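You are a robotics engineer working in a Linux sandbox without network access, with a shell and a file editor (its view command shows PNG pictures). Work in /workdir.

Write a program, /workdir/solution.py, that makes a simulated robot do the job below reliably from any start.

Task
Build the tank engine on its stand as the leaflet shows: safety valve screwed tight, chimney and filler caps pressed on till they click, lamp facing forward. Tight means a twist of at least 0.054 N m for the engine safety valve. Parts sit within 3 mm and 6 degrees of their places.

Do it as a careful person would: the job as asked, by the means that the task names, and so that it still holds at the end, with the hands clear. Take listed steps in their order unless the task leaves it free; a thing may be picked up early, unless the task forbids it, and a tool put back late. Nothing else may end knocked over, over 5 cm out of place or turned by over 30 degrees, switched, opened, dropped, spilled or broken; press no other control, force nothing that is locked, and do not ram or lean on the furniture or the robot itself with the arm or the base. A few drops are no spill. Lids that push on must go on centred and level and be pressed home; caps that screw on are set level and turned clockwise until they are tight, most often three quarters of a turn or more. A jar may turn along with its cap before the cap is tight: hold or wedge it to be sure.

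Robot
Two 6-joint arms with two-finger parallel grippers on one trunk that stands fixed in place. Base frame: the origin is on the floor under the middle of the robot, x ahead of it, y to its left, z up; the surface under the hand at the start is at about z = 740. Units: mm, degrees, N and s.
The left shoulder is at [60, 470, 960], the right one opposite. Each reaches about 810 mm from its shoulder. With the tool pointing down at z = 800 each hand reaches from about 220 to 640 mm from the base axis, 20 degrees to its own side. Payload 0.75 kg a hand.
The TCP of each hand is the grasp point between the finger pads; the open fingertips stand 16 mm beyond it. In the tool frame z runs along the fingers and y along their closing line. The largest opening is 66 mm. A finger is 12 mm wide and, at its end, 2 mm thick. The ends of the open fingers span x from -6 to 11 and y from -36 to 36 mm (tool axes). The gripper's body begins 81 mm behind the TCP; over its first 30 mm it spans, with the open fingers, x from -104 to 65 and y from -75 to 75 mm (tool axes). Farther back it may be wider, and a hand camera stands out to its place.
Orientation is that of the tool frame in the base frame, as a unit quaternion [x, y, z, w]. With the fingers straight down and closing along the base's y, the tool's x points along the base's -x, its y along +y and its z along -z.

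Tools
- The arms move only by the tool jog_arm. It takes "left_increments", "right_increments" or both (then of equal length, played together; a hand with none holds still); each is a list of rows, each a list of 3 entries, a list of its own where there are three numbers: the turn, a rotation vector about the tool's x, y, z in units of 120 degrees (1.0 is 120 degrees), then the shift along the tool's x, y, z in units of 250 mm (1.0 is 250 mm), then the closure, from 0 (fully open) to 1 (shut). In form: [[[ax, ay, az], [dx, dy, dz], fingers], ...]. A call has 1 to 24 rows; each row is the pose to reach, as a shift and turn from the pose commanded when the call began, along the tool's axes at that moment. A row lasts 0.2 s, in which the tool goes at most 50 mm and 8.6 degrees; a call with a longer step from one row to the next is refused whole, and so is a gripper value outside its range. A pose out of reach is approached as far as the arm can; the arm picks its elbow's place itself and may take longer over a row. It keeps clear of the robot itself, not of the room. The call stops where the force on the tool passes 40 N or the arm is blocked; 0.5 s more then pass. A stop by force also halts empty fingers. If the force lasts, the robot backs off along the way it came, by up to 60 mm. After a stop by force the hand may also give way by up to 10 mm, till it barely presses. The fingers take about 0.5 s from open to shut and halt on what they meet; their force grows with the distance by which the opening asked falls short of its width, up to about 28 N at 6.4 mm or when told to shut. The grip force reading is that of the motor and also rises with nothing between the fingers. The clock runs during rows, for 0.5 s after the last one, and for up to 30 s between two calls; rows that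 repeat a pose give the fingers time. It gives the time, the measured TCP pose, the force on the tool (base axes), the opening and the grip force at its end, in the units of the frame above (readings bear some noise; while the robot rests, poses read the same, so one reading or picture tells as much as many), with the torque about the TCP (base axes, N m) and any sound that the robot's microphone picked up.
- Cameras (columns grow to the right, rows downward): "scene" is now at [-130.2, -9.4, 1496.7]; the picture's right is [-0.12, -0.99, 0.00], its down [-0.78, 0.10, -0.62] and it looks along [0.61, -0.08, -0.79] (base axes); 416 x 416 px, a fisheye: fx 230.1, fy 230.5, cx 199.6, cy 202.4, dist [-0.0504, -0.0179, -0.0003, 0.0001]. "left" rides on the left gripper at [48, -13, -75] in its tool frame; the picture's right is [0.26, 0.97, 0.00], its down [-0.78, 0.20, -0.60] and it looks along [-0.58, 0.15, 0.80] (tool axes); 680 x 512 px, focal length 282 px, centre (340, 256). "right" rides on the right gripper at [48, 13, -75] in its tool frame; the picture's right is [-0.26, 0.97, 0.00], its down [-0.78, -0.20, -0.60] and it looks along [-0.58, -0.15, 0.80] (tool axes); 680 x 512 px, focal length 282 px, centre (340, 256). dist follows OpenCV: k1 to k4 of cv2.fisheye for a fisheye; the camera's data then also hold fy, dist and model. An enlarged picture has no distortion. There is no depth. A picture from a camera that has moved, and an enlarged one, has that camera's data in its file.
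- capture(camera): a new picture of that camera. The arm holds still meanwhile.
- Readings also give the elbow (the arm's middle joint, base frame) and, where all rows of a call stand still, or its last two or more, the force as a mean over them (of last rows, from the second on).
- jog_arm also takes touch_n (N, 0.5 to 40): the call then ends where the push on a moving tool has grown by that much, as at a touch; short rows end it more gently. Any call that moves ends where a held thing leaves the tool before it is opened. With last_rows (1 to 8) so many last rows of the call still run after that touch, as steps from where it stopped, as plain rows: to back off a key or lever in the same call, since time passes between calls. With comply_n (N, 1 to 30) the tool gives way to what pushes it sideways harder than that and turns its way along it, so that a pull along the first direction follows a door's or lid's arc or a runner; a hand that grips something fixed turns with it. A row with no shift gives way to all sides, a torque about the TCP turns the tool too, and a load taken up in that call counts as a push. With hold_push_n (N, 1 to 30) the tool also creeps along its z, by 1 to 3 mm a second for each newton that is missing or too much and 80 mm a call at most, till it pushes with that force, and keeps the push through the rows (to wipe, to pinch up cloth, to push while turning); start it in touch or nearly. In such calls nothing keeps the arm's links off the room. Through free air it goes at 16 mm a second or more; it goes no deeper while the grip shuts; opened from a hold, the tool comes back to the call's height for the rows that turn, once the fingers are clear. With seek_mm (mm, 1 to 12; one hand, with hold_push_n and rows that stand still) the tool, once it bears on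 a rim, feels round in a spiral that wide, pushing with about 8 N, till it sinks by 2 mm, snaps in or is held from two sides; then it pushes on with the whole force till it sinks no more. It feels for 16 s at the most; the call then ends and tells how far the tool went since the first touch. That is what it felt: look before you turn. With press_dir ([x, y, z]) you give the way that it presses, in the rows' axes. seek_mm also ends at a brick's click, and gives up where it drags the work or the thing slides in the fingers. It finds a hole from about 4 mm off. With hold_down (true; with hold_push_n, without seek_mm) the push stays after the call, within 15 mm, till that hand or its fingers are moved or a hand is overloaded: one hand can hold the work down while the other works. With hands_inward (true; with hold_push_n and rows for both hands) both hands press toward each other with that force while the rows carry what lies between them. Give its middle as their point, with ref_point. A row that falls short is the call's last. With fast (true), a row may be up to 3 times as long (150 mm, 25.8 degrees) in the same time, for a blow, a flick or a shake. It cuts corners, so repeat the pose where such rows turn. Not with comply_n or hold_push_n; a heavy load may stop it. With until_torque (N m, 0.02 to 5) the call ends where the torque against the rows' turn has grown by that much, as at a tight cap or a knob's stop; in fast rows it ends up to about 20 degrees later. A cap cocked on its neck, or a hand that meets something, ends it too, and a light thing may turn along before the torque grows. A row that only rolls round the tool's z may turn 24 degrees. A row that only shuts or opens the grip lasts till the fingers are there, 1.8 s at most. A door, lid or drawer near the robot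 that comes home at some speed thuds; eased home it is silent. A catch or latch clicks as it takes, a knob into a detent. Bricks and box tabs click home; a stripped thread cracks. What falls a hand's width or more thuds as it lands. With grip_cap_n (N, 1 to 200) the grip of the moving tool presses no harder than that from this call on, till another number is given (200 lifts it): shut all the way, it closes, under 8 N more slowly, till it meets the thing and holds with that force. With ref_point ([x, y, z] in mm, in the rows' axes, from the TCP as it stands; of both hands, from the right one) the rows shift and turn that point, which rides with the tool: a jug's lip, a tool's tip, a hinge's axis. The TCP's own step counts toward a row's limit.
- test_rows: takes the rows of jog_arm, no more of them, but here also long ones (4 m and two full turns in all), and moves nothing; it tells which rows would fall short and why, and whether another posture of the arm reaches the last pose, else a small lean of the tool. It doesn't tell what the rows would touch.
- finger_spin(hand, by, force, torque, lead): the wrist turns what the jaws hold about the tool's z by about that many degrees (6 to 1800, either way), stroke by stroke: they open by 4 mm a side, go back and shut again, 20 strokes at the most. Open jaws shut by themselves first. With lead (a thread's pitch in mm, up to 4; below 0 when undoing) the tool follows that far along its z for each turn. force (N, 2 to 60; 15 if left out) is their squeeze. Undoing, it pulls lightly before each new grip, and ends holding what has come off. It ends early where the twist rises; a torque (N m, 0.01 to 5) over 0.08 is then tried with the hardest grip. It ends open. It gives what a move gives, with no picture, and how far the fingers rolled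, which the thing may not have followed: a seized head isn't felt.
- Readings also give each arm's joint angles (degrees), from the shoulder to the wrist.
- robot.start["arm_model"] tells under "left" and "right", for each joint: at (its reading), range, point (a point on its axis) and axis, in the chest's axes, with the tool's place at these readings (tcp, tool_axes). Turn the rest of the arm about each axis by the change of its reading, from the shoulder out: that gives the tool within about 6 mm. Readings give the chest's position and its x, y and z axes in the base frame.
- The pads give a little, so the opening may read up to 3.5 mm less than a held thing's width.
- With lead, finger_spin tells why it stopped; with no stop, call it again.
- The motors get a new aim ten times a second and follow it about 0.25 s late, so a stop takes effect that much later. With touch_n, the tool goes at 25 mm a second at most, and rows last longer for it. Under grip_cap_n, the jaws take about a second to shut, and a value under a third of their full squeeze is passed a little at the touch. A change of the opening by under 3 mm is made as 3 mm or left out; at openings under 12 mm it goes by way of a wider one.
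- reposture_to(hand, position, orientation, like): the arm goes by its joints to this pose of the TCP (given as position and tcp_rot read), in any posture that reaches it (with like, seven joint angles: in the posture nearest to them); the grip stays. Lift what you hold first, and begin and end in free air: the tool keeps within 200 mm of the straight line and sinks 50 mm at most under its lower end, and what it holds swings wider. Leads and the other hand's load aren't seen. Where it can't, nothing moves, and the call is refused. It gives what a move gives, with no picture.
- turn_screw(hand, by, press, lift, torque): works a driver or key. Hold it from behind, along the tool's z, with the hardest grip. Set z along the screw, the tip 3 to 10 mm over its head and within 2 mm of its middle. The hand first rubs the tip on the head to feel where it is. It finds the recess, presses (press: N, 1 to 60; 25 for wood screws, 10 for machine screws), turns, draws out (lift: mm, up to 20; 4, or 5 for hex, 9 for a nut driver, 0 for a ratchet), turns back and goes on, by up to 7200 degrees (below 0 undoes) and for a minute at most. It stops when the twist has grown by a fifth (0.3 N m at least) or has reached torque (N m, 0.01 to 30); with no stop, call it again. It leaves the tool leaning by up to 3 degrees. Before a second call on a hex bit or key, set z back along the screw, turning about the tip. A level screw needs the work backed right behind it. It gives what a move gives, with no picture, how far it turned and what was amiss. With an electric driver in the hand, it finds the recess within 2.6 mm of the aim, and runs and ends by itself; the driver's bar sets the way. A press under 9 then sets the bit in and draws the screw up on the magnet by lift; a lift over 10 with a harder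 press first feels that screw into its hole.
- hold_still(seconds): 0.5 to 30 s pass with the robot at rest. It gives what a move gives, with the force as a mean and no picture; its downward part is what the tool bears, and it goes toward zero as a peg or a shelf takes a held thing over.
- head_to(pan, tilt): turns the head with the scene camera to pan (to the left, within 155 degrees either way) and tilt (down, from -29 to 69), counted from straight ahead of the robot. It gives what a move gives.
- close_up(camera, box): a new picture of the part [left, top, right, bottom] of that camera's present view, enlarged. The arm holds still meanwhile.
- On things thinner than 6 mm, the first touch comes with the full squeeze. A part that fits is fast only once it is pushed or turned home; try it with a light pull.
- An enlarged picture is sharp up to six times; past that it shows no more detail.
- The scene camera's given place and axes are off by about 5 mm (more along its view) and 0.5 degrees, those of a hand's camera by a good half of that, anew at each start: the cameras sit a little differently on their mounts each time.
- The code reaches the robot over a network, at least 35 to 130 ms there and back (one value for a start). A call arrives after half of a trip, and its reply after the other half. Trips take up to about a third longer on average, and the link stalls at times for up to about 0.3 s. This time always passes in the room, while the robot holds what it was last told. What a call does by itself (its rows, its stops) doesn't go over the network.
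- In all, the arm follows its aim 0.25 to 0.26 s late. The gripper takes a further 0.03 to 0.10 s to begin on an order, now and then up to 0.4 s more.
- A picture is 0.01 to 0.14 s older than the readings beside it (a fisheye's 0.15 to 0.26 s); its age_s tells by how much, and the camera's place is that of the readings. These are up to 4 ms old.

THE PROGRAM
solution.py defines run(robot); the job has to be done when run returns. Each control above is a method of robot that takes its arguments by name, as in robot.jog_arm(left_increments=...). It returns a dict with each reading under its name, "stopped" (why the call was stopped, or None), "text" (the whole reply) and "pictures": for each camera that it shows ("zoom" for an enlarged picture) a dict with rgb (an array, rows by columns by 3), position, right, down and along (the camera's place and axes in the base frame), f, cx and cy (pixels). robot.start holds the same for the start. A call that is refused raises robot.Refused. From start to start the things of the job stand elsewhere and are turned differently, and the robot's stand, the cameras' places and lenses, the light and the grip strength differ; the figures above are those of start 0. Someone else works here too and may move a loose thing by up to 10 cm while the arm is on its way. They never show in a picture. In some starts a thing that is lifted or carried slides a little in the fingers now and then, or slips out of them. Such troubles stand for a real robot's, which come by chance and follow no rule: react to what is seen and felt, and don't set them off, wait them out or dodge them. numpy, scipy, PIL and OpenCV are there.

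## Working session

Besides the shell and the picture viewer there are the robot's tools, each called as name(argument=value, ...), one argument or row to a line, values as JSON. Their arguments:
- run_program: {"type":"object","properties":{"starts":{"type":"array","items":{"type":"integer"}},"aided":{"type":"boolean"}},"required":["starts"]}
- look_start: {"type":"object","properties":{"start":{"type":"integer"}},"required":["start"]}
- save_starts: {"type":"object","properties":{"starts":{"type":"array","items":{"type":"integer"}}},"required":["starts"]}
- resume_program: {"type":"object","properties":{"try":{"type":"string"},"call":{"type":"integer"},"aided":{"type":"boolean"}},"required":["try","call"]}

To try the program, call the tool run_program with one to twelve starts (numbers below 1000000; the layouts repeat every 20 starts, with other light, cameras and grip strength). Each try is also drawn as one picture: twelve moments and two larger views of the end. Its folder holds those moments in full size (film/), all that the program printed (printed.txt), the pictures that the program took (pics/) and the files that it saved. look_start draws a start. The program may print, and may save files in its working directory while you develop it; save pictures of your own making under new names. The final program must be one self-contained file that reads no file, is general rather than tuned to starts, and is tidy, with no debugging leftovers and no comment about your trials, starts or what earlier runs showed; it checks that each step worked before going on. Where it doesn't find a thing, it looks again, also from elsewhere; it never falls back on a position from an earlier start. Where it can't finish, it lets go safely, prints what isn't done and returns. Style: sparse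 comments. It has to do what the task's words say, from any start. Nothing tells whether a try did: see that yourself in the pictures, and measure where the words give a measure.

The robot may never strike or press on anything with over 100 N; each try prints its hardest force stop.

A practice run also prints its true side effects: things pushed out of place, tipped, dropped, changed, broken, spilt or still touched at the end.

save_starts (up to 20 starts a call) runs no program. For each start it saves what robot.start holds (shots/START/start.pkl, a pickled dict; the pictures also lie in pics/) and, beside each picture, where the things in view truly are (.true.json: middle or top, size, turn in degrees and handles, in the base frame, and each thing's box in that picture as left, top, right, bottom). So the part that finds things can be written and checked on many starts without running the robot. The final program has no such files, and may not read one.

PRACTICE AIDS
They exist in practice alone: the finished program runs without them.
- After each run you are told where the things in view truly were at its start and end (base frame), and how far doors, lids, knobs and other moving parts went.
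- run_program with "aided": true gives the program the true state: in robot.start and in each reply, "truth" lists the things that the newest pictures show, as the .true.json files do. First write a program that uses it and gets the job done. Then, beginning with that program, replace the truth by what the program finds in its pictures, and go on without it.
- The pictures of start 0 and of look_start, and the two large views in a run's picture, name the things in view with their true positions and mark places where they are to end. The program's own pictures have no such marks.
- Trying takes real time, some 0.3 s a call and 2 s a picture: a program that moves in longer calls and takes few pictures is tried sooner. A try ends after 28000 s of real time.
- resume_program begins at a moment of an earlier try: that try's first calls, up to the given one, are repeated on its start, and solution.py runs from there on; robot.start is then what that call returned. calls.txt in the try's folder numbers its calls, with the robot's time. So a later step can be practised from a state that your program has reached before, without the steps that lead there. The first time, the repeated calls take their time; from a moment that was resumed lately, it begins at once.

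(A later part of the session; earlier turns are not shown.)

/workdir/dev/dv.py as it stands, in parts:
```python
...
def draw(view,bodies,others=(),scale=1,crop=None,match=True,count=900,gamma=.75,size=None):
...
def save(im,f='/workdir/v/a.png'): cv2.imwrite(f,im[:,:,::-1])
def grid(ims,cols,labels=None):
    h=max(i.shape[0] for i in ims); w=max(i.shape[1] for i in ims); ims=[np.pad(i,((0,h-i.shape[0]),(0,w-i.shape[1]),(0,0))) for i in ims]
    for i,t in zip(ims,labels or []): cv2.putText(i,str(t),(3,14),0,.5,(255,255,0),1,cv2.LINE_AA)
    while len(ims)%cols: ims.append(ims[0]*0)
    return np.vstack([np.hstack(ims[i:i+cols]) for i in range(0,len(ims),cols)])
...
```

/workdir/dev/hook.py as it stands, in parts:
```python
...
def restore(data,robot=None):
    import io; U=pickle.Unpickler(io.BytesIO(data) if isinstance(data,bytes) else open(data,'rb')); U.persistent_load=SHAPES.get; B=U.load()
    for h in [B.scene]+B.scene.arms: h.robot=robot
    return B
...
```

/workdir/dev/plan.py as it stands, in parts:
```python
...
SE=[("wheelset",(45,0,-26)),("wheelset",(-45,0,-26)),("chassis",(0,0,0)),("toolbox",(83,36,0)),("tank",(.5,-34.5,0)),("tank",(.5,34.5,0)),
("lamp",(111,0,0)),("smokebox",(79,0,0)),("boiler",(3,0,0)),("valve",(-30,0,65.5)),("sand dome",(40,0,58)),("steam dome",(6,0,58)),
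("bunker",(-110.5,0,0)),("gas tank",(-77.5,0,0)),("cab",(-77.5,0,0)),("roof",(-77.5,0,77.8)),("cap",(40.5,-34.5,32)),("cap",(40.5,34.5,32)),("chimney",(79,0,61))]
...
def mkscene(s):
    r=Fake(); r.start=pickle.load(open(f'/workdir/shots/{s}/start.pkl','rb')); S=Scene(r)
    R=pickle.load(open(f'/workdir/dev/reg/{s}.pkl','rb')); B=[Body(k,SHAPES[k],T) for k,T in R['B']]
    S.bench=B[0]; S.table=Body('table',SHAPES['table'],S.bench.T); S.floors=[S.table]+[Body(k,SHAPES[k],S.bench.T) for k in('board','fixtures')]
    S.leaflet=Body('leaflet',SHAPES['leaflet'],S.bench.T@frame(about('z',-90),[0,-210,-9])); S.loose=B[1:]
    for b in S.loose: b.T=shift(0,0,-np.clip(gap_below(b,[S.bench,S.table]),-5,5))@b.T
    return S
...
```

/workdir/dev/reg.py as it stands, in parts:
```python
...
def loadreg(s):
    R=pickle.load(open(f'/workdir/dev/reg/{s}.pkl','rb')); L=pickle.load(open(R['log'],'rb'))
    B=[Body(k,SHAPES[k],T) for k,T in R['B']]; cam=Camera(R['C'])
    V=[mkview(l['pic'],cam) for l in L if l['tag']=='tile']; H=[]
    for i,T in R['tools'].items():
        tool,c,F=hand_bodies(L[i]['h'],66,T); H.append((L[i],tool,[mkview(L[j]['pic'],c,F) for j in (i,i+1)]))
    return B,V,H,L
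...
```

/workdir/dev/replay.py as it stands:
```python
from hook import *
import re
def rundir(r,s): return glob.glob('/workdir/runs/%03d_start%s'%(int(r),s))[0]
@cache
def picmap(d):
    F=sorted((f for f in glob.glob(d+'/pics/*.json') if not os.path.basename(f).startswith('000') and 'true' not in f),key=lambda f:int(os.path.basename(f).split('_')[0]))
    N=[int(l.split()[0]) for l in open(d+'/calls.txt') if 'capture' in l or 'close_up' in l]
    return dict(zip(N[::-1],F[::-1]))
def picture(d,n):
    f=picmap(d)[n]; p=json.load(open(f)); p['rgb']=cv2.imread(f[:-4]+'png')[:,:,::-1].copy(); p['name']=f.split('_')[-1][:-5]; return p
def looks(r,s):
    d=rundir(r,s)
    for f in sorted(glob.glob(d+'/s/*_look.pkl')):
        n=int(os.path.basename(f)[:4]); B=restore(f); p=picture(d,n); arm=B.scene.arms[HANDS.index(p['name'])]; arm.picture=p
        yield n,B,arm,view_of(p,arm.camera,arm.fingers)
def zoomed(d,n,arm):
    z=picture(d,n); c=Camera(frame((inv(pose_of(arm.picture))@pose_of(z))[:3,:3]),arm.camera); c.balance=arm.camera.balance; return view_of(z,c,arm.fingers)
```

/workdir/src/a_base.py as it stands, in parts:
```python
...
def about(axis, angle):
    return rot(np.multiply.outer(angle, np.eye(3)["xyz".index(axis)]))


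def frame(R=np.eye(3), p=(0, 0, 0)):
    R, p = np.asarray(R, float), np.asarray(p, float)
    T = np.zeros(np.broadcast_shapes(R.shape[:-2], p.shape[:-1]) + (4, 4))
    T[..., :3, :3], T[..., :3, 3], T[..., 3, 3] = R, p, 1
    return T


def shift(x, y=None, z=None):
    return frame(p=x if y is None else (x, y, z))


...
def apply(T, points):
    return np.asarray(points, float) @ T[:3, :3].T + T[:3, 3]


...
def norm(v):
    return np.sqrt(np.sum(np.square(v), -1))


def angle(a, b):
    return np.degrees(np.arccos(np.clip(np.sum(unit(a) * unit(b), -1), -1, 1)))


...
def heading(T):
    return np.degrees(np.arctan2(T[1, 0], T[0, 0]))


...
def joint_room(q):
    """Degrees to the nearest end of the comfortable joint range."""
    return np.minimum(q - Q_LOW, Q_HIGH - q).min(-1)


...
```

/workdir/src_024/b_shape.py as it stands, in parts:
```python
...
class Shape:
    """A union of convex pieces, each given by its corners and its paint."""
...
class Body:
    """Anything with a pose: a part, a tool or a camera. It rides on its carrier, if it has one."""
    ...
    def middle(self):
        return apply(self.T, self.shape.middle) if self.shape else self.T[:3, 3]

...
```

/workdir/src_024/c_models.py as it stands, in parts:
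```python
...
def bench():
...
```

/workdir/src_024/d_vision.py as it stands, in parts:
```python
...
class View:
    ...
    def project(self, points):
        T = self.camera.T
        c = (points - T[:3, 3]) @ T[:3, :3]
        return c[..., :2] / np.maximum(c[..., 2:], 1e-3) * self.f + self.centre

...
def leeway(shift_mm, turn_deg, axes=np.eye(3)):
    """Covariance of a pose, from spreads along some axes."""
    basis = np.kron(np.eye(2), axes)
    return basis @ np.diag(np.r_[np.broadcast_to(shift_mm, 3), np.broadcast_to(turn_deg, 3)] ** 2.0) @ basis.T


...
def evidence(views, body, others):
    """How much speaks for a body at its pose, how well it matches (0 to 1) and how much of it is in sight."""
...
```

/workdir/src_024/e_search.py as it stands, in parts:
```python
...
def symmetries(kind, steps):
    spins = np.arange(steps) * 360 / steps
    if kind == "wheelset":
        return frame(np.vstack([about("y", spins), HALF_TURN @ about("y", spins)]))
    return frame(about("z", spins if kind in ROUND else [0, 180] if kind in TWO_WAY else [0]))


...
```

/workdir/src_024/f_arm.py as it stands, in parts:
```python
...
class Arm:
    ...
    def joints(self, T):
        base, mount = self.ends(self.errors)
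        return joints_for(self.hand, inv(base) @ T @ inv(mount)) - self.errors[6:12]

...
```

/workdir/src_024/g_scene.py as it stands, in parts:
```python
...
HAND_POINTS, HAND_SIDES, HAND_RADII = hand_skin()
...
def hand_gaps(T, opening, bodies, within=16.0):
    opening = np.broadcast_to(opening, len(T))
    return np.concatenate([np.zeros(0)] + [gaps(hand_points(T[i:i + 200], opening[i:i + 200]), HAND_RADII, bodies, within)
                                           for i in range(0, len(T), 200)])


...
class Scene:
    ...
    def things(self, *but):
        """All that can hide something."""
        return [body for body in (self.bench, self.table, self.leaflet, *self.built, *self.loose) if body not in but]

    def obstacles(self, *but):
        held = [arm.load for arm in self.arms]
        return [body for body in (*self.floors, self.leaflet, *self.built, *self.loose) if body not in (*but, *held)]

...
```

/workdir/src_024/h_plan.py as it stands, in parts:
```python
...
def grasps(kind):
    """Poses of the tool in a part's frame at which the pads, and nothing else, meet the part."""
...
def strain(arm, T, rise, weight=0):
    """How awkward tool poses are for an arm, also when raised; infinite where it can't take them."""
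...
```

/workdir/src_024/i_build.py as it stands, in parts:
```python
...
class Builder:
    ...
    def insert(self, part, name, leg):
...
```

View /workdir/v/leaf.png

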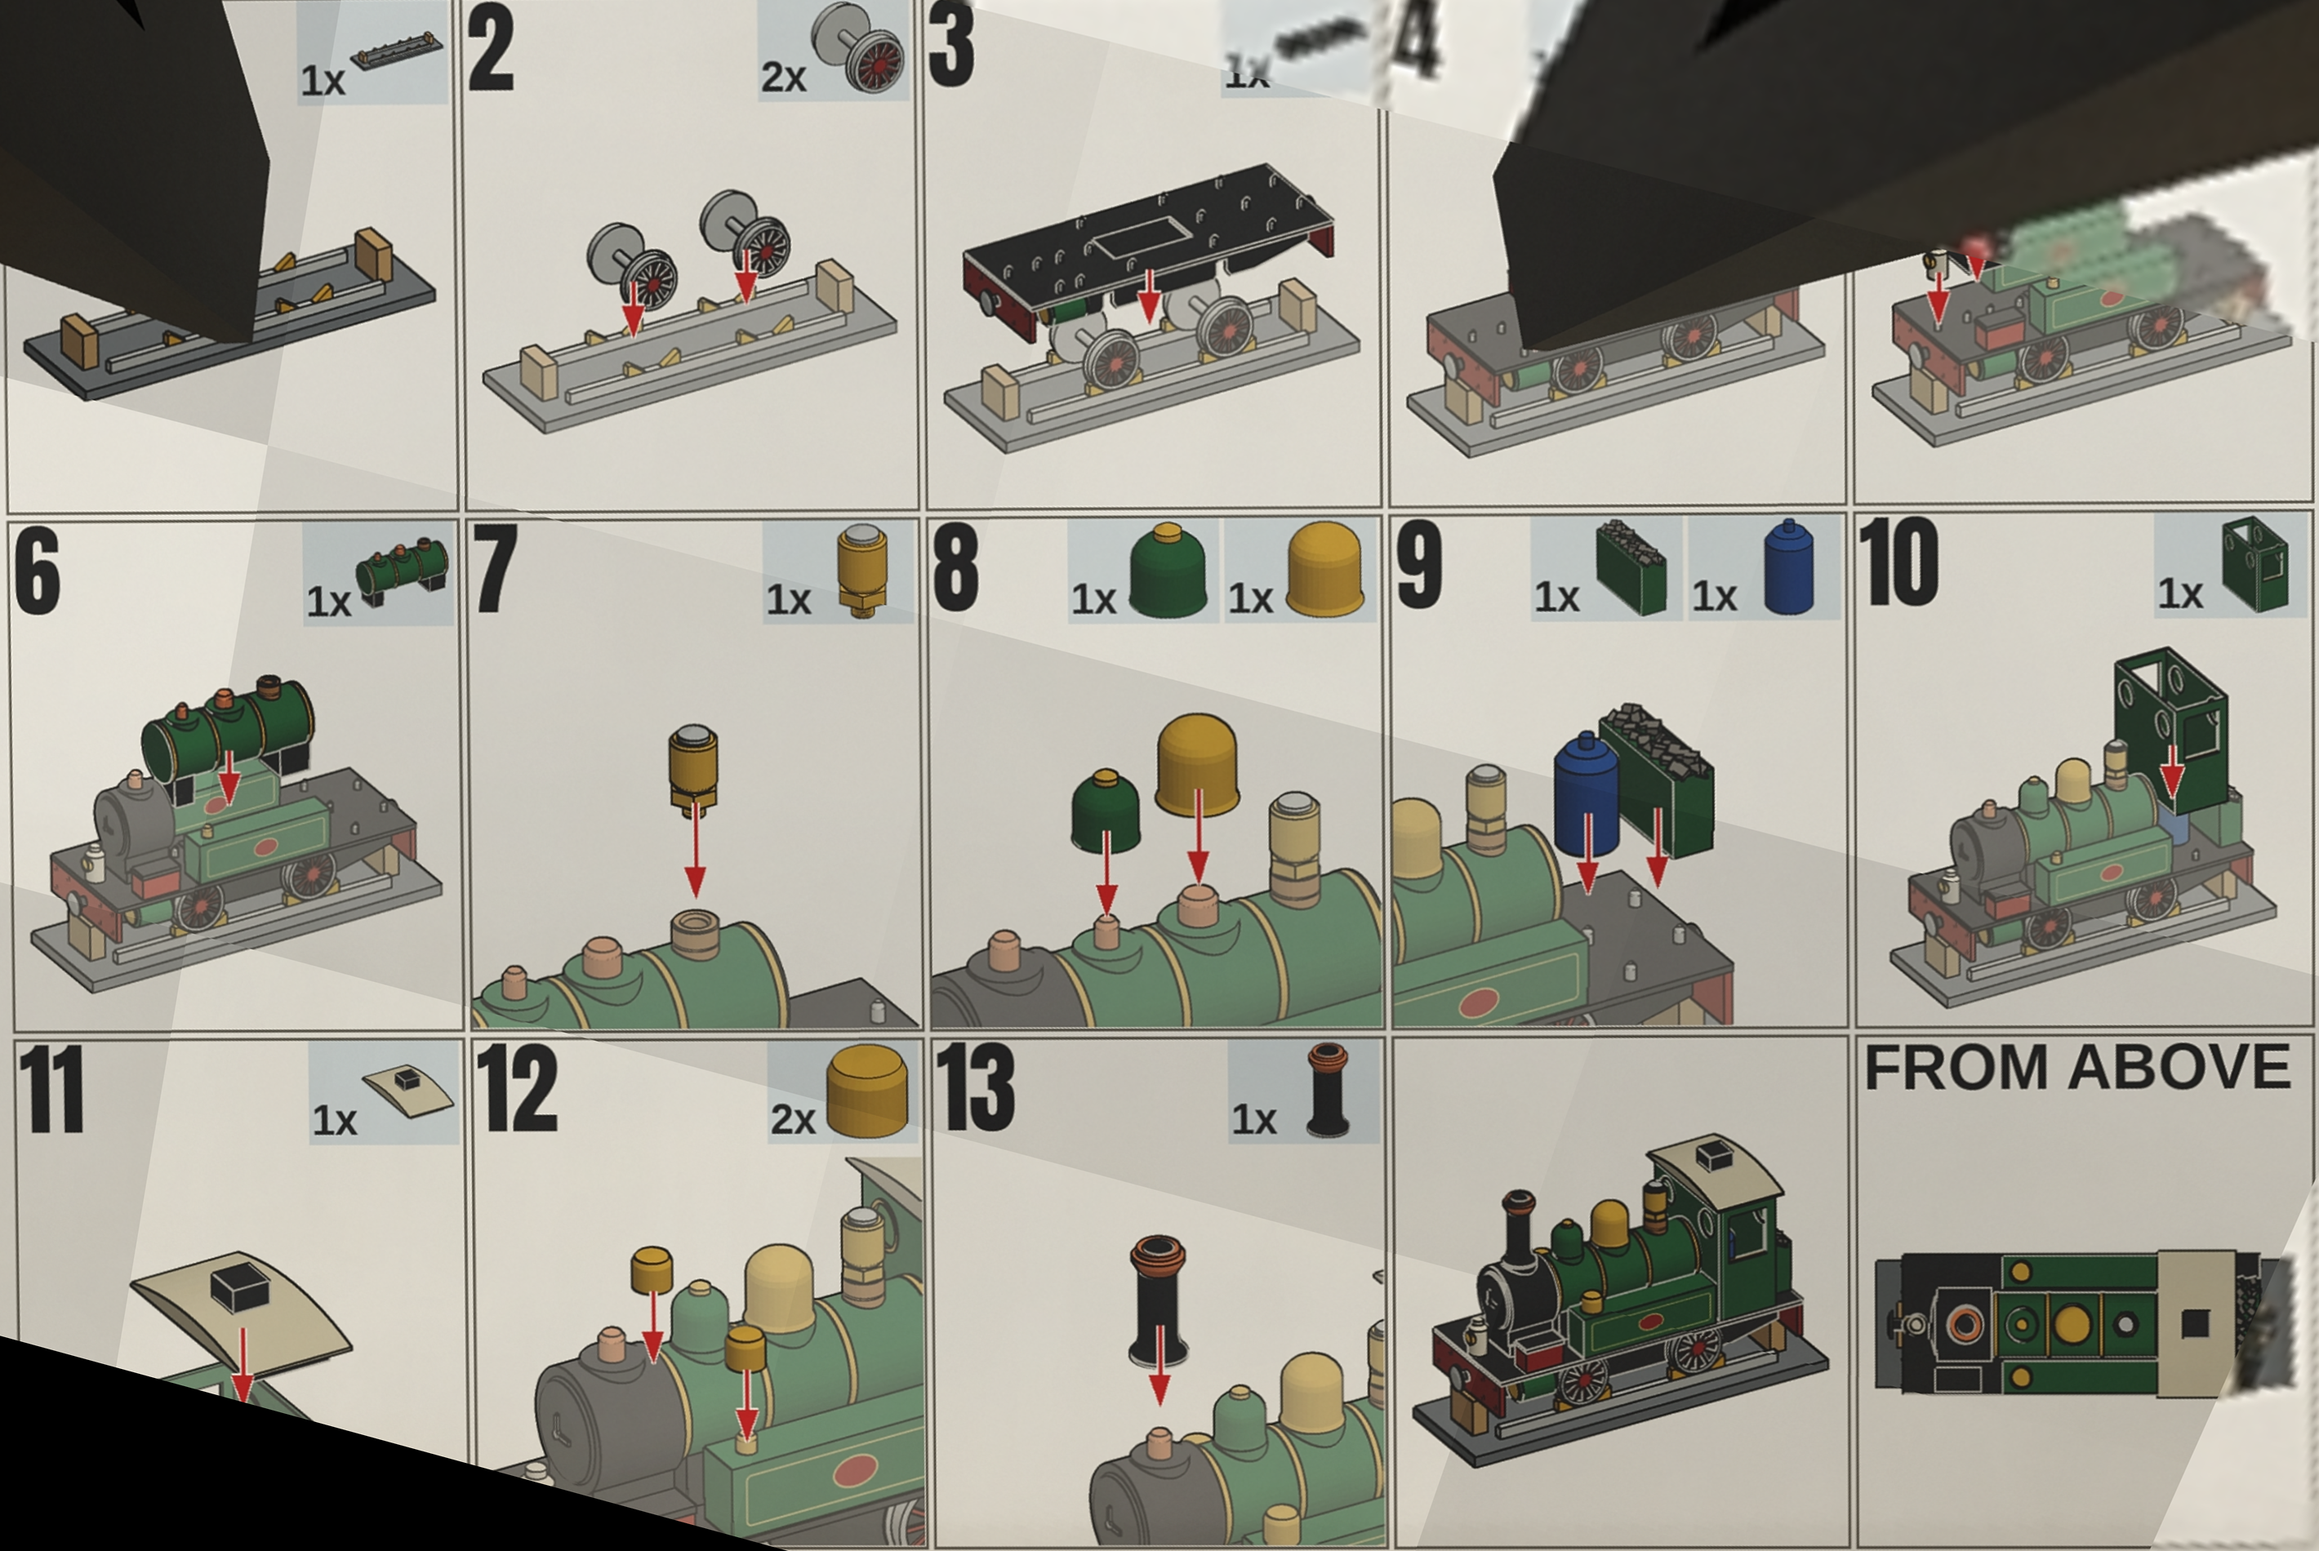

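```bash
cd /workdir; cat > dev/farcap.py <<'E'
from plan import *
G0=[Body(k,SHAPES[k],shift(0,0,61)@shift(*p)) for k,p in SE]
import g_scene
g_scene.HAND_RADII[:]*=0.0
obs=[b for b in G0[2:16]]
az=np.arange(0,360,5.); ln=np.arange(-50,51,2.)
stands=[(480,-30),(480,20),(530,-80),(530,-30),(530,20)]; print(stands)
S=mkscene(0)
for name,padx,bite,tilt,up in(('mid',0,4,0,3),('mid',0,3,0,5.5),('edge',3,3,0,3),('edge',3,3,0,5.5),('edge t6',3,3,6,5.5),('mid t6',0,3,6,5.5),('mid t12',0,3,12,5.5),('edge t12',3,3,12,5.5)):
    A,L,Tl=[x.ravel() for x in np.meshgrid(az,ln,[0] if not tilt else [-tilt,0,tilt])]
    R=about('z',A)@about('x',Tl)@about('y',L)@DOWN
    best=[]
    for sgn in (1,-1) if padx else (1,):
        tip=np.array([2.8+sgn*padx,0,17-bite]); 
        T=frame(R,np.array([40.5,-34.5,61+29+up+8.5])-R@tip)
        best.append((T,hand_gaps(T,15+2.5,obs,8.0)))
    T=np.vstack([b[0] for b in best]); gap=np.concatenate([b[1] for b in best])
    out=[]
    for x,y in stands:
        W=frame(about('z',90),(x,y,749))@shift(2,0,0); o=''
        for a in S.arms:
            q=a.joints(W@T); ok=(joint_room(q)>0)
            i=np.argmax(np.where(ok,gap,-99)); j=i%len(A); o+=' %s%4.1f(%3d,%3d)'%(a.hand[0],gap[i],A[j],L[j]) if gap[i]>-2.5 and ok[i] else ' '*15
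        out.append(o)
    print('%-8s'%name,up,'|'.join(out),flush=True)
E
cd dev && time python3 farcap.py
```

```text
[(480, -30), (480, 20), (530, -80), (530, -30), (530, 20)]
mid      3  l 0.8(165,-34) r-1.9(195, 50)| l 4.2(280,-12)               |                              |                              | l-0.4(175,-32)               
mid      5.5  l 2.1(170,-28) r-1.4(285,-24)| l 5.2(280,-10)               |                r-1.4(285,-24)| l-0.5(185,-36)               | l 1.2(180,-28)               
edge     3  l 2.3(165,-34) r-1.8(300,-22)| l 5.8(275,-10)               |                r-0.7(285,-24)| l-1.1(185,-38)               | l 1.8(250,-18)               
edge     5.5  l 2.9(170,-32) r-0.2(285,-26)| l 6.8(275,-10)               | l-1.4(200,-40) r 1.0(285,-24)| l 0.4(185,-38)               | l 2.3(250,-18)               
edge t6  5.5  l 5.2(270,-16) r 2.4(290,-20)| l 6.8(275,-10)               | l-0.3(205,-42) r 1.9(285,-22)| l 1.2(195,-36)               | l 5.2(260,-16)               
mid t6   5.5  l 4.3(260,-14) r 0.6(190, 46)| l 6.2(260, -6)               | l-2.0(210,-38) r 0.1(285,-20)| l-0.2(190,-38)               | l 3.1(260,-16)               
mid t12  5.5  l 5.4(265,-10) r 2.9(285,-16)| l 5.4(265, -8)               | l-0.8(210,-40) r 1.8(290,-18)| l 0.5(210,-32)               | l 5.2(260,-12)               
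edge t12 5.5  l 5.3(270,-10) r 3.6(285,-18)| l 6.8(275,-10)               | l 1.0(205,-44) r 3.6(285,-18)| l 3.0(270,-24)               | l 5.3(270,-12)               
real	0m16.018s
user	0m15.829s
sys	0m0.124s
```

```bash
cd /workdir; cat > dev/why.py <<'E'
from plan import *
ims=[];lab=[]
order=[k for k,_ in SE]
for s,kind in ((2,'lamp'),(4,'lamp'),(14,'lamp'),(3,'valve'),(4,'valve'),(6,'valve'),(5,'boiler'),(16,'cab'),(16,'chimney'),(13,'cap'),(17,'cap')):
    S=mkscene(s); B,V,H,L=loadreg(s)
    part=min((b for b in S.loose if b.kind==kind),key=lambda b:apply(inv(S.bench.T),b.middle)[1])
    obs=[b for b in S.obstacles(part) if kind=='cap' or b.kind not in order[:order.index(kind)]]
    g=grasps(kind); T=((part.T@symmetries(kind,48))[None]@g.tool[:,None]); w=np.broadcast_to(g.width[:,None],T.shape[:2]).ravel(); T=T.reshape(-1,4,4)
    st=T[:,2,2]<-.25; T,w=T[st],w[st]
    ok=np.any([np.isfinite(strain(a,T,15)) for a in S.arms],0)
    msg=''
    if ok.any():
        gap=hand_gaps(T[ok],np.minimum(w[ok]+5,66),obs); i=gap.argmax()
        msg='best gap %.1f tilt %.0f by %s'%(gap[i],angle(T[ok][i,:3,2],-UP),[(b.kind,round(x,1)) for b in obs if (x:=hand_gaps(T[ok][i:i+1],min(w[ok][i]+5,66),[b])[0])<2])
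    print(s,kind,part.middle.round(),'bench',apply(inv(S.bench.T),part.middle).round(),'axes z',part.T[:3,2].round(2),'x',part.T[:3,0].round(2),'reachable',ok.sum(),msg)
    v=max(V,key=lambda v:-norm(v.project(part.middle)-v.size/2))
    c=Body('x',Shape([(box(-55,55,-55,55,-10,10),0)]),shift(part.middle))
    ims.append(draw(v,[part],S.things(part),crop=c,size=380,count=60)); lab.append('%d %s'%(s,kind))
save(grid(ims,4,lab))
E
cd dev && time python3 why.py
```

```text
2 lamp [ 651. -142.  753.] bench [-162. -121.    4.] axes z [ 0. -0.  1.] x [ 0.76 -0.64 -0.  ] reachable 45 best gap -3.7 tilt 53 by [('board', np.float64(-3.7)), ('cab', np.float64(-5.9))]
4 lamp [ 554. -528.  748.] bench [-398.  -74.   -1.] axes z [-0.27  0.96  0.04] x [0.92 0.25 0.3 ] reachable 154 best gap 1.2 tilt 18 by [('table', np.float64(1.2))]
14 lamp [661. -94. 747.] bench [  86. -131.   -2.] axes z [1.   0.02 0.01] x [-0.03  0.96  0.26] reachable 18 best gap -2.9 tilt 41 by [('table', np.float64(-2.9)), ('board', np.float64(-0.1)), ('fixtures', np.float64(-2.2))]
3 valve [570. 153. 758.] bench [183. -40.   9.] axes z [-0.39 -0.92  0.08] x [-0.92  0.38 -0.12] reachable 827 best gap 4.7 tilt 7 by []
4 valve [ 609. -256.  749.] bench [-126. -129.   -0.] axes z [ 0.39  0.92 -0.07] x [ 0.92 -0.39 -0.04] reachable 1046 best gap 4.7 tilt 4 by []
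6 valve [615. -15. 748.] bench [ -35. -135.   -1.] axes z [0.36 0.93 0.04] x [ 0.93 -0.36  0.1 ] reachable 110 best gap -3.0 tilt 48 by [('table', np.float64(-1.9)), ('board', np.float64(-3.0)), ('fixtures', np.float64(-6.0)), ('gas tank', np.float64(-5.6))]
5 boiler [636. 451. 761.] bench [ 381. -156.   12.] axes z [0.97 0.18 0.17] x [ 0.19 -0.98  0.  ] reachable 42 best gap -0.2 tilt 52 by [('table', np.float64(-0.2)), ('board', np.float64(0.7))]
16 cab [ 688. -143.  780.] bench [ -63. -158.   31.] axes z [ 0.89 -0.09  0.45] x [-0.45  0.06  0.89] reachable 0 
16 chimney [ 624. -480.  753.] bench [-400.  -94.    4.] axes z [ 1.   -0.07  0.04] x [0.06 0.95 0.3 ] reachable 1955 best gap 8.6 tilt 3 by []
13 cap [615. -10. 746.] bench [ -80. -135.   -3.] axes z [-0.  0.  1.] x [-0.8  0.6 -0. ] reachable 382 best gap -3.0 tilt 53 by [('table', np.float64(-3.0)), ('board', np.float64(-4.4)), ('fixtures', np.float64(-7.4)), ('lamp', np.float64(-5.6)), ('chimney', np.float64(-4.7))]
17 cap [ 650. -196.  746.] bench [-116. -120.   -3.] axes z [-0.  0.  1.] x [0.92 0.39 0.  ] reachable 2203 best gap 5.7 tilt 23 by []
real	0m4.438s
user	0m4.152s
sys	0m0.272s
```

View /workdir/v/a.png

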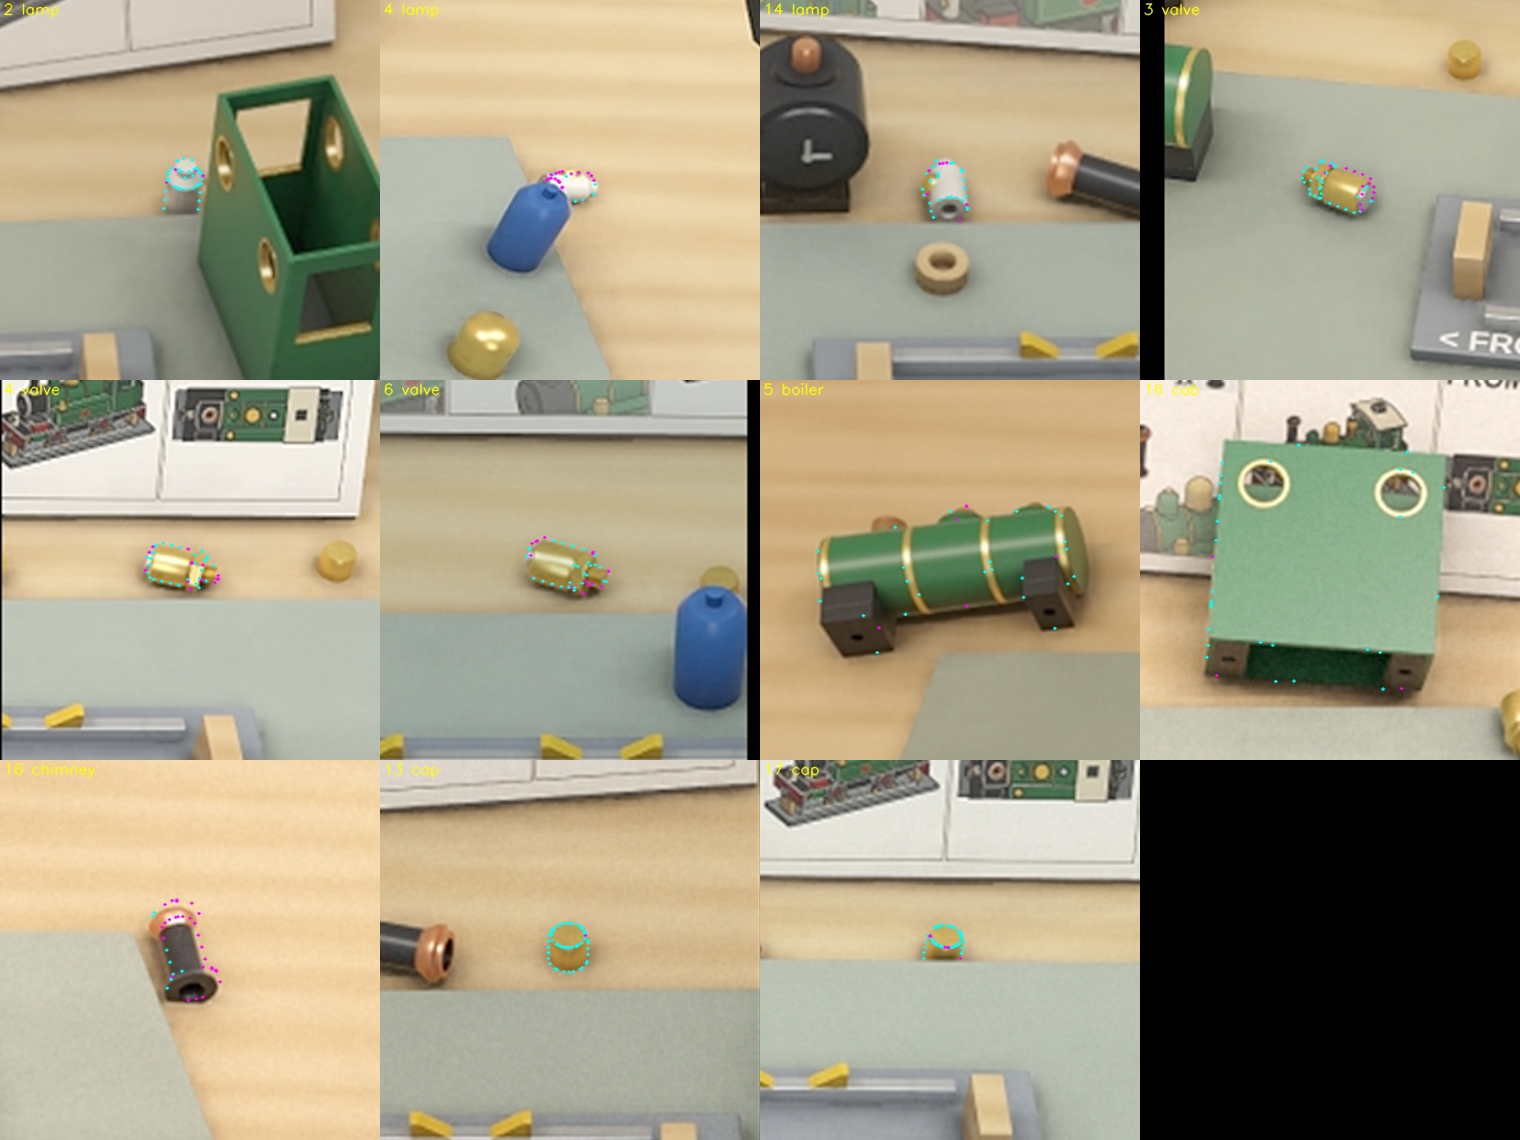

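```bash
cd /workdir; grep -n -i "lamp" runs/024_start8/trace.txt runs/024_start19/trace.txt | grep -v -E "follow|plan|creep" | cut -c1-210; grep -i -E "bunker|cab " runs/024_start8/trace.txt | grep -v -E "follow|plan|creep" | cut -c1-200; cat > dev/pics.py <<'E'
import sys; sys.path.insert(0,'/workdir/dev')
from replay import *
ims=[];lab=[]
for a in sys.argv[1:]:
    r,s,n=a.split(':'); p=picture(rundir(r,s),int(n)); im=p['rgb']; k=400/max(im.shape[:2]); im=cv2.resize(im,None,fx=k,fy=k,interpolation=cv2.INTER_AREA); ims.append((255*(im/255.)**.75).astype(np.uint8)); lab.append(a)
save(grid(ims,min(4,len(ims)),lab))
E
```

```text
runs/024_start8/trace.txt:211:217 279s   exam lamp True m 0.82 sh 1.00 [0.2, -0.2, 1.0, 0.3, -0.9, -3.3] w 24.80 truth-me [-0.6, -7.7, -2.4] t0 y137.0
runs/024_start8/trace.txt:218:225 287s   load lamp True m 0.76 sh 1.00 [0.1, 0.0, 0.4, -0.1, 0.2, -0.0] w 12.80 truth-me [-0.9, -7.5, -1.3] t0 y137.0
runs/024_start8/trace.txt:222:229 296s   load lamp True m 0.79 sh 1.00 [0.0, 0.0, 0.0, -0.2, 0.1, 0.5] w 12.80 truth-me [0.2, -10.2, -1.6] t0 y-102.0
runs/024_start8/trace.txt:232:239 310s   load lamp True m 0.79 sh 1.00 [-0.1, 0.0, 0.0, -0.8, 0.0, 0.3] w 12.80 truth-me [-0.0, -9.8, -1.8] t0 y-102.0
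runs/024_start8/trace.txt:235:243 314s SEATED lamp m 0.84 [0.5, -0.5, 0.1] [-0.5, 0.5, -1.5] truth-me [-0.3, -9.4, -2.2] t0 y-102.0 cpu 17
runs/024_start19/trace.txt:238:244 343s   exam lamp True m 0.81 sh 1.00 [-0.2, 0.1, 1.0, 0.2, -0.6, -0.5] w 25.30 truth-me [1.9, -10.6, -1.6] t0 y-29.0
runs/024_start19/trace.txt:245:252 352s   load lamp True m 0.75 sh 0.99 [0.3, -0.1, -0.0, 0.0, -0.0, -0.4] w 12.60 truth-me [1.5, -10.5, -0.4] t1 y-29.0
runs/024_start19/trace.txt:248:255 358s   load lamp True m 0.82 sh 0.99 [0.1, 0.0, 0.1, -0.1, 0.0, -0.3] w 12.60 truth-me [1.4, -9.5, -0.7] t0 y-149.0
runs/024_start19/trace.txt:255:263 373s   exam lamp True m 0.82 sh 1.00 [0.2, 1.1, 1.8, 0.2, 0.1, 0.6] w 25.30 truth-me [1.3, -9.7, -1.7] t0 y-149.0
runs/024_start19/trace.txt:266:275 388s   load lamp True m 0.78 sh 0.99 [0.2, -0.2, -1.6, -0.0, 0.1, 0.8] w 12.90 truth-me [1.1, -9.7, -0.2] t1 y-149.0
runs/024_start19/trace.txt:269:278 392s   load lamp True m 0.86 sh 0.99 [0.1, 0.0, -0.1, -0.0, 0.0, 0.2] w 12.90 truth-me [4.1, -11.2, -1.7] t1 y-89.0
runs/024_start19/trace.txt:278:287 402s   load lamp True m 0.86 sh 0.99 [0.0, -0.0, 0.0, -0.0, 0.0, 0.1] w 12.90 truth-me [4.2, -10.9, -1.4] t0 y-89.0
runs/024_start19/trace.txt:281:291 406s SEATED lamp m 0.88 [-0.1, 0.0, 1.9] [-0.3, -0.2, 0.6] truth-me [4.2, -11.0, -1.7] t0 y-89.0 cpu 26
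559 686s   exam bunker False m 0.55 sh 1.00 [0.0, 0.0, 0.0, 0.0, 0.0, 0.0] w 30.00 truth-me [0.5, -8.8, -2.5] t0 y-90.0
559 686s >>> the bunker isn't where it was
576 698s   exam bunker True m 0.62 sh 1.00 [1.8, 0.0, 2.8, 0.6, 3.8, 0.5] w 30.00 truth-me [-1.3, -8.8, -5.3] t0 y-90.0
586 709s   load bunker True m 0.60 sh 1.00 [-1.1, -0.4, 2.1, 1.2, 3.4, -0.1] w 18.00 truth-me [0.2, -9.4, -2.8] t0 y-90.0
589 712s   load bunker True m 0.61 sh 1.00 [-0.0, 0.8, -1.0, -2.4, 0.5, 0.4] w 18.00 truth-me [-0.4, -7.9, -4.5] t2 y-90.0
601 729s >>> the bunker didn't go down
604 731s   load bunker True m 0.62 sh 1.00 [-0.4, -0.1, 0.0, 0.4, -2.8, -0.4] w 18.00 truth-me [0.3, -7.9, -3.7] t2 y-89.0
618 748s   load bunker False m 0.59 sh 1.00 [-0.3, 0.0, -0.5, -0.1, -1.7, -0.1] w 18.00 truth-me [-0.1, -7.7, -3.3] t0 y-90.0
622 751s SEATED bunker m 0.64 [-0.4, -0.4, 1.5] [1.0, 0.7, 0.2] truth-me [-0.1, -8.0, -2.6] t0 y-90.0 cpu 55
660 802s   exam cab True m 0.66 sh 0.79 [0.4, -0.7, 0.3, -0.4, 0.2, 0.3] w 13.60 truth-me [-0.2, -8.2, -1.5] t0 y-177.0
667 811s   load cab True m 0.60 sh 0.75 [-1.1, 0.6, 0.7, -0.8, -0.0, -0.8] w 2.00 truth-me [0.1, -7.6, -0.9] t2 y-177.0
670 822s   load cab True m 0.60 sh 0.75 [0.2, 0.1, 0.2, -0.1, 0.3, -0.1] w 2.00 truth-me [0.5, -8.6, -1.5] t1 y-89.0
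688 847s   load cab False m 0.52 sh 0.77 [0.1, -0.3, -0.8, 0.3, -0.6, 0.4] w 2.00 truth-me [-0.1, -8.5, -1.1] t0 y-89.0
692 850s SEATED cab m 0.64 [0.1, -0.1, 0.8] [0.2, 0.2, 0.5] truth-me [0.7, -8.6, -0.4] t0 y-89.0 cpu 61
```

```bash
cd /workdir; python3 dev/pics.py 24:8:217 24:8:229 24:8:243 24:19:244 24:19:278 24:19:291 24:8:576 24:8:589 24:8:622 24:8:660 24:8:670 24:8:692
```

```text
(no output)
```

View /workdir/v/a.png

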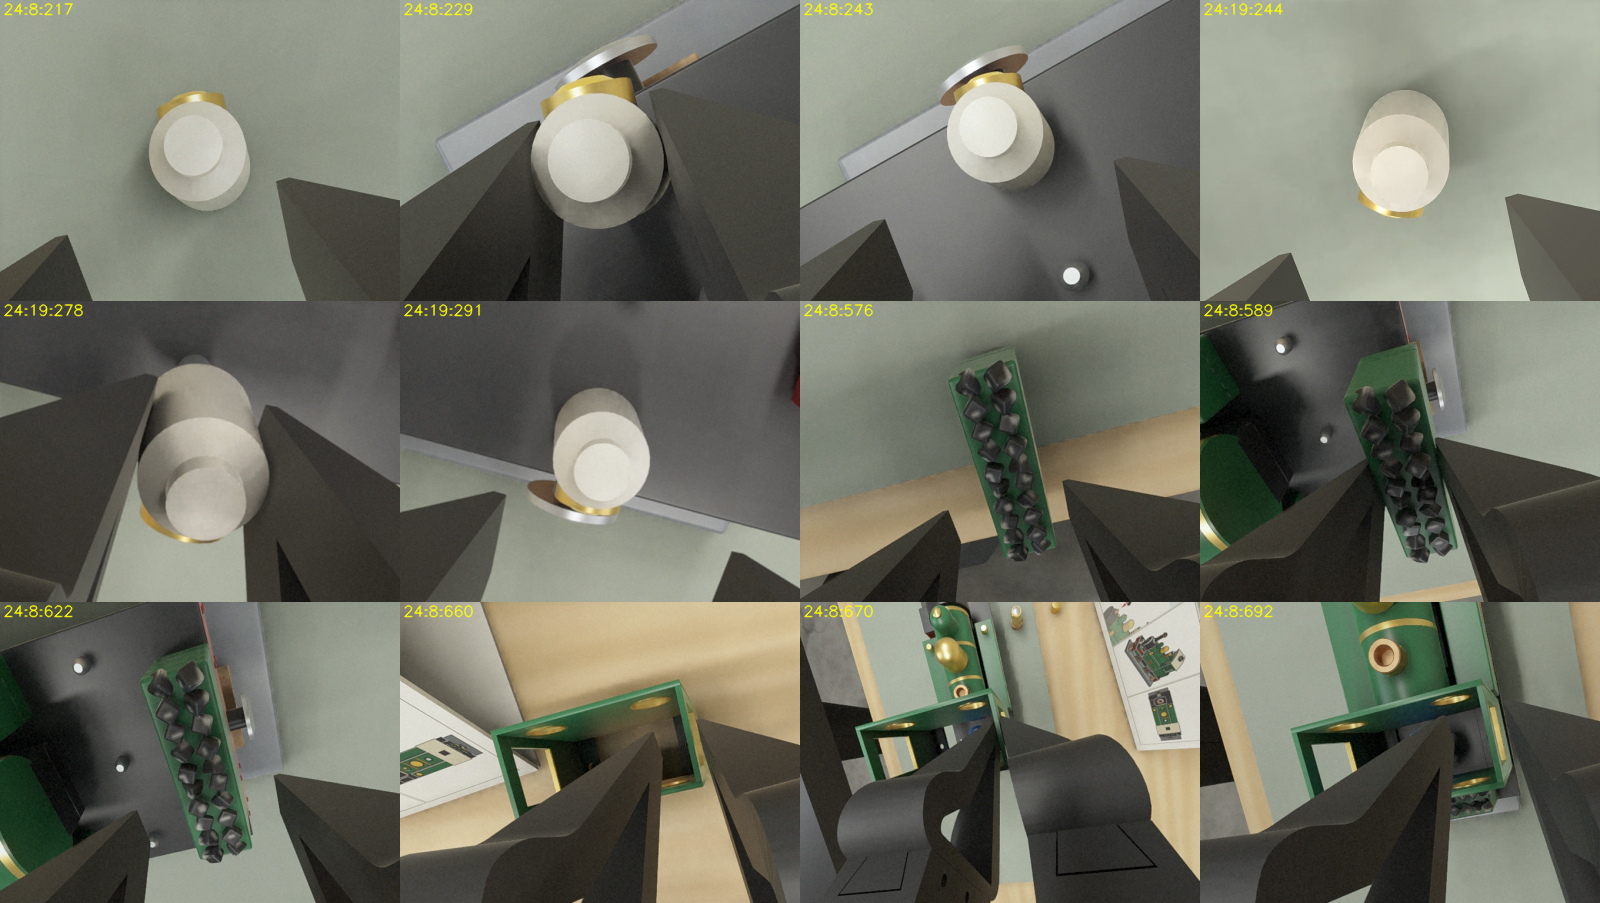

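```bash
cd /workdir; cat > dev/lampyaw.py <<'E'
import sys; sys.path.insert(0,'/workdir/dev')
from replay import *
ims=[];lab=[]
for s,n,ty in ((8,217,137),(8,225,137),(8,229,-102),(8,239,-102),(8,243,-102),(19,244,-29),(19,252,-29),(19,263,-149),(19,278,-89),(19,291,-89)):
    d=rundir(24,s); f=[f for f in sorted(glob.glob(d+'/s/*_look.pkl')) if int(os.path.basename(f)[:4])<n][-1]; m=int(os.path.basename(f)[:4])
    B=restore(f); p=picture(d,m); arm=B.scene.arms[HANDS.index(p['name'])]; arm.picture=p; v=zoomed(d,n,arm); S=B.scene
    part=next(b for b in S.loose if b.kind=='lamp'); part.shape=SHAPES['lamp']; oth=S.things(part)
    fit([v],[part],{part:leeway(2,[1,1,1])},oth,(3,1.5,1)); T=part.T; true=ty+180+heading(S.bench.T)-90
    out=[]
    A=np.arange(-24,25,4)
    for a in A:
        b=part.at(T@frame(about('z',true-heading(T)+a))); out.append(evidence([v],b,oth).total)
    out=np.array(out); print(s,n,'est-true %.0f'%((heading(T)-true+180)%360-180),(out-out.max()).round().astype(int))
    b=part.at(T@frame(about('z',true-heading(T)))); ims.append(draw(v,[b],oth,crop=b,size=320,count=300))
save(grid(ims,5))
E
python3 dev/lampyaw.py
```

```text
8 217 est-true 16 [-19 -17 -15 -10  -7  -5   0  -3  -8 -10 -13 -13 -15]
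8 225 est-true 13 [-20 -19 -15 -13 -10  -6   0  -4  -9 -15 -15 -15 -13]
8 229 est-true 12 [-21 -20 -15 -11  -8  -7   0  -3  -9 -13 -13 -19 -14]
8 239 est-true 12 [-17 -17 -14 -10  -7  -3   0  -1  -5 -10 -11 -12 -14]
8 243 est-true 12 [-20 -16 -13  -9  -9  -5   0  -3  -6  -7 -10 -12 -13]
19 244 est-true -1 [-17 -13 -12  -9  -7  -4   0  -3  -8 -10 -14 -14 -15]
19 252 est-true -2 [-7 -5 -5 -4 -2 -2 -2  0 -5 -6 -8 -6 -7]
19 263 est-true -1 [-15 -14 -12  -9  -9  -3   0  -3  -7  -8 -10 -12 -13]
19 278 est-true -1 [-7 -4 -4 -4 -5 -1  0 -5 -6 -7 -7 -9 -9]
19 291 est-true -1 [-14 -13 -11  -7  -5  -3   0  -4  -6  -6  -8 -11 -11]
```

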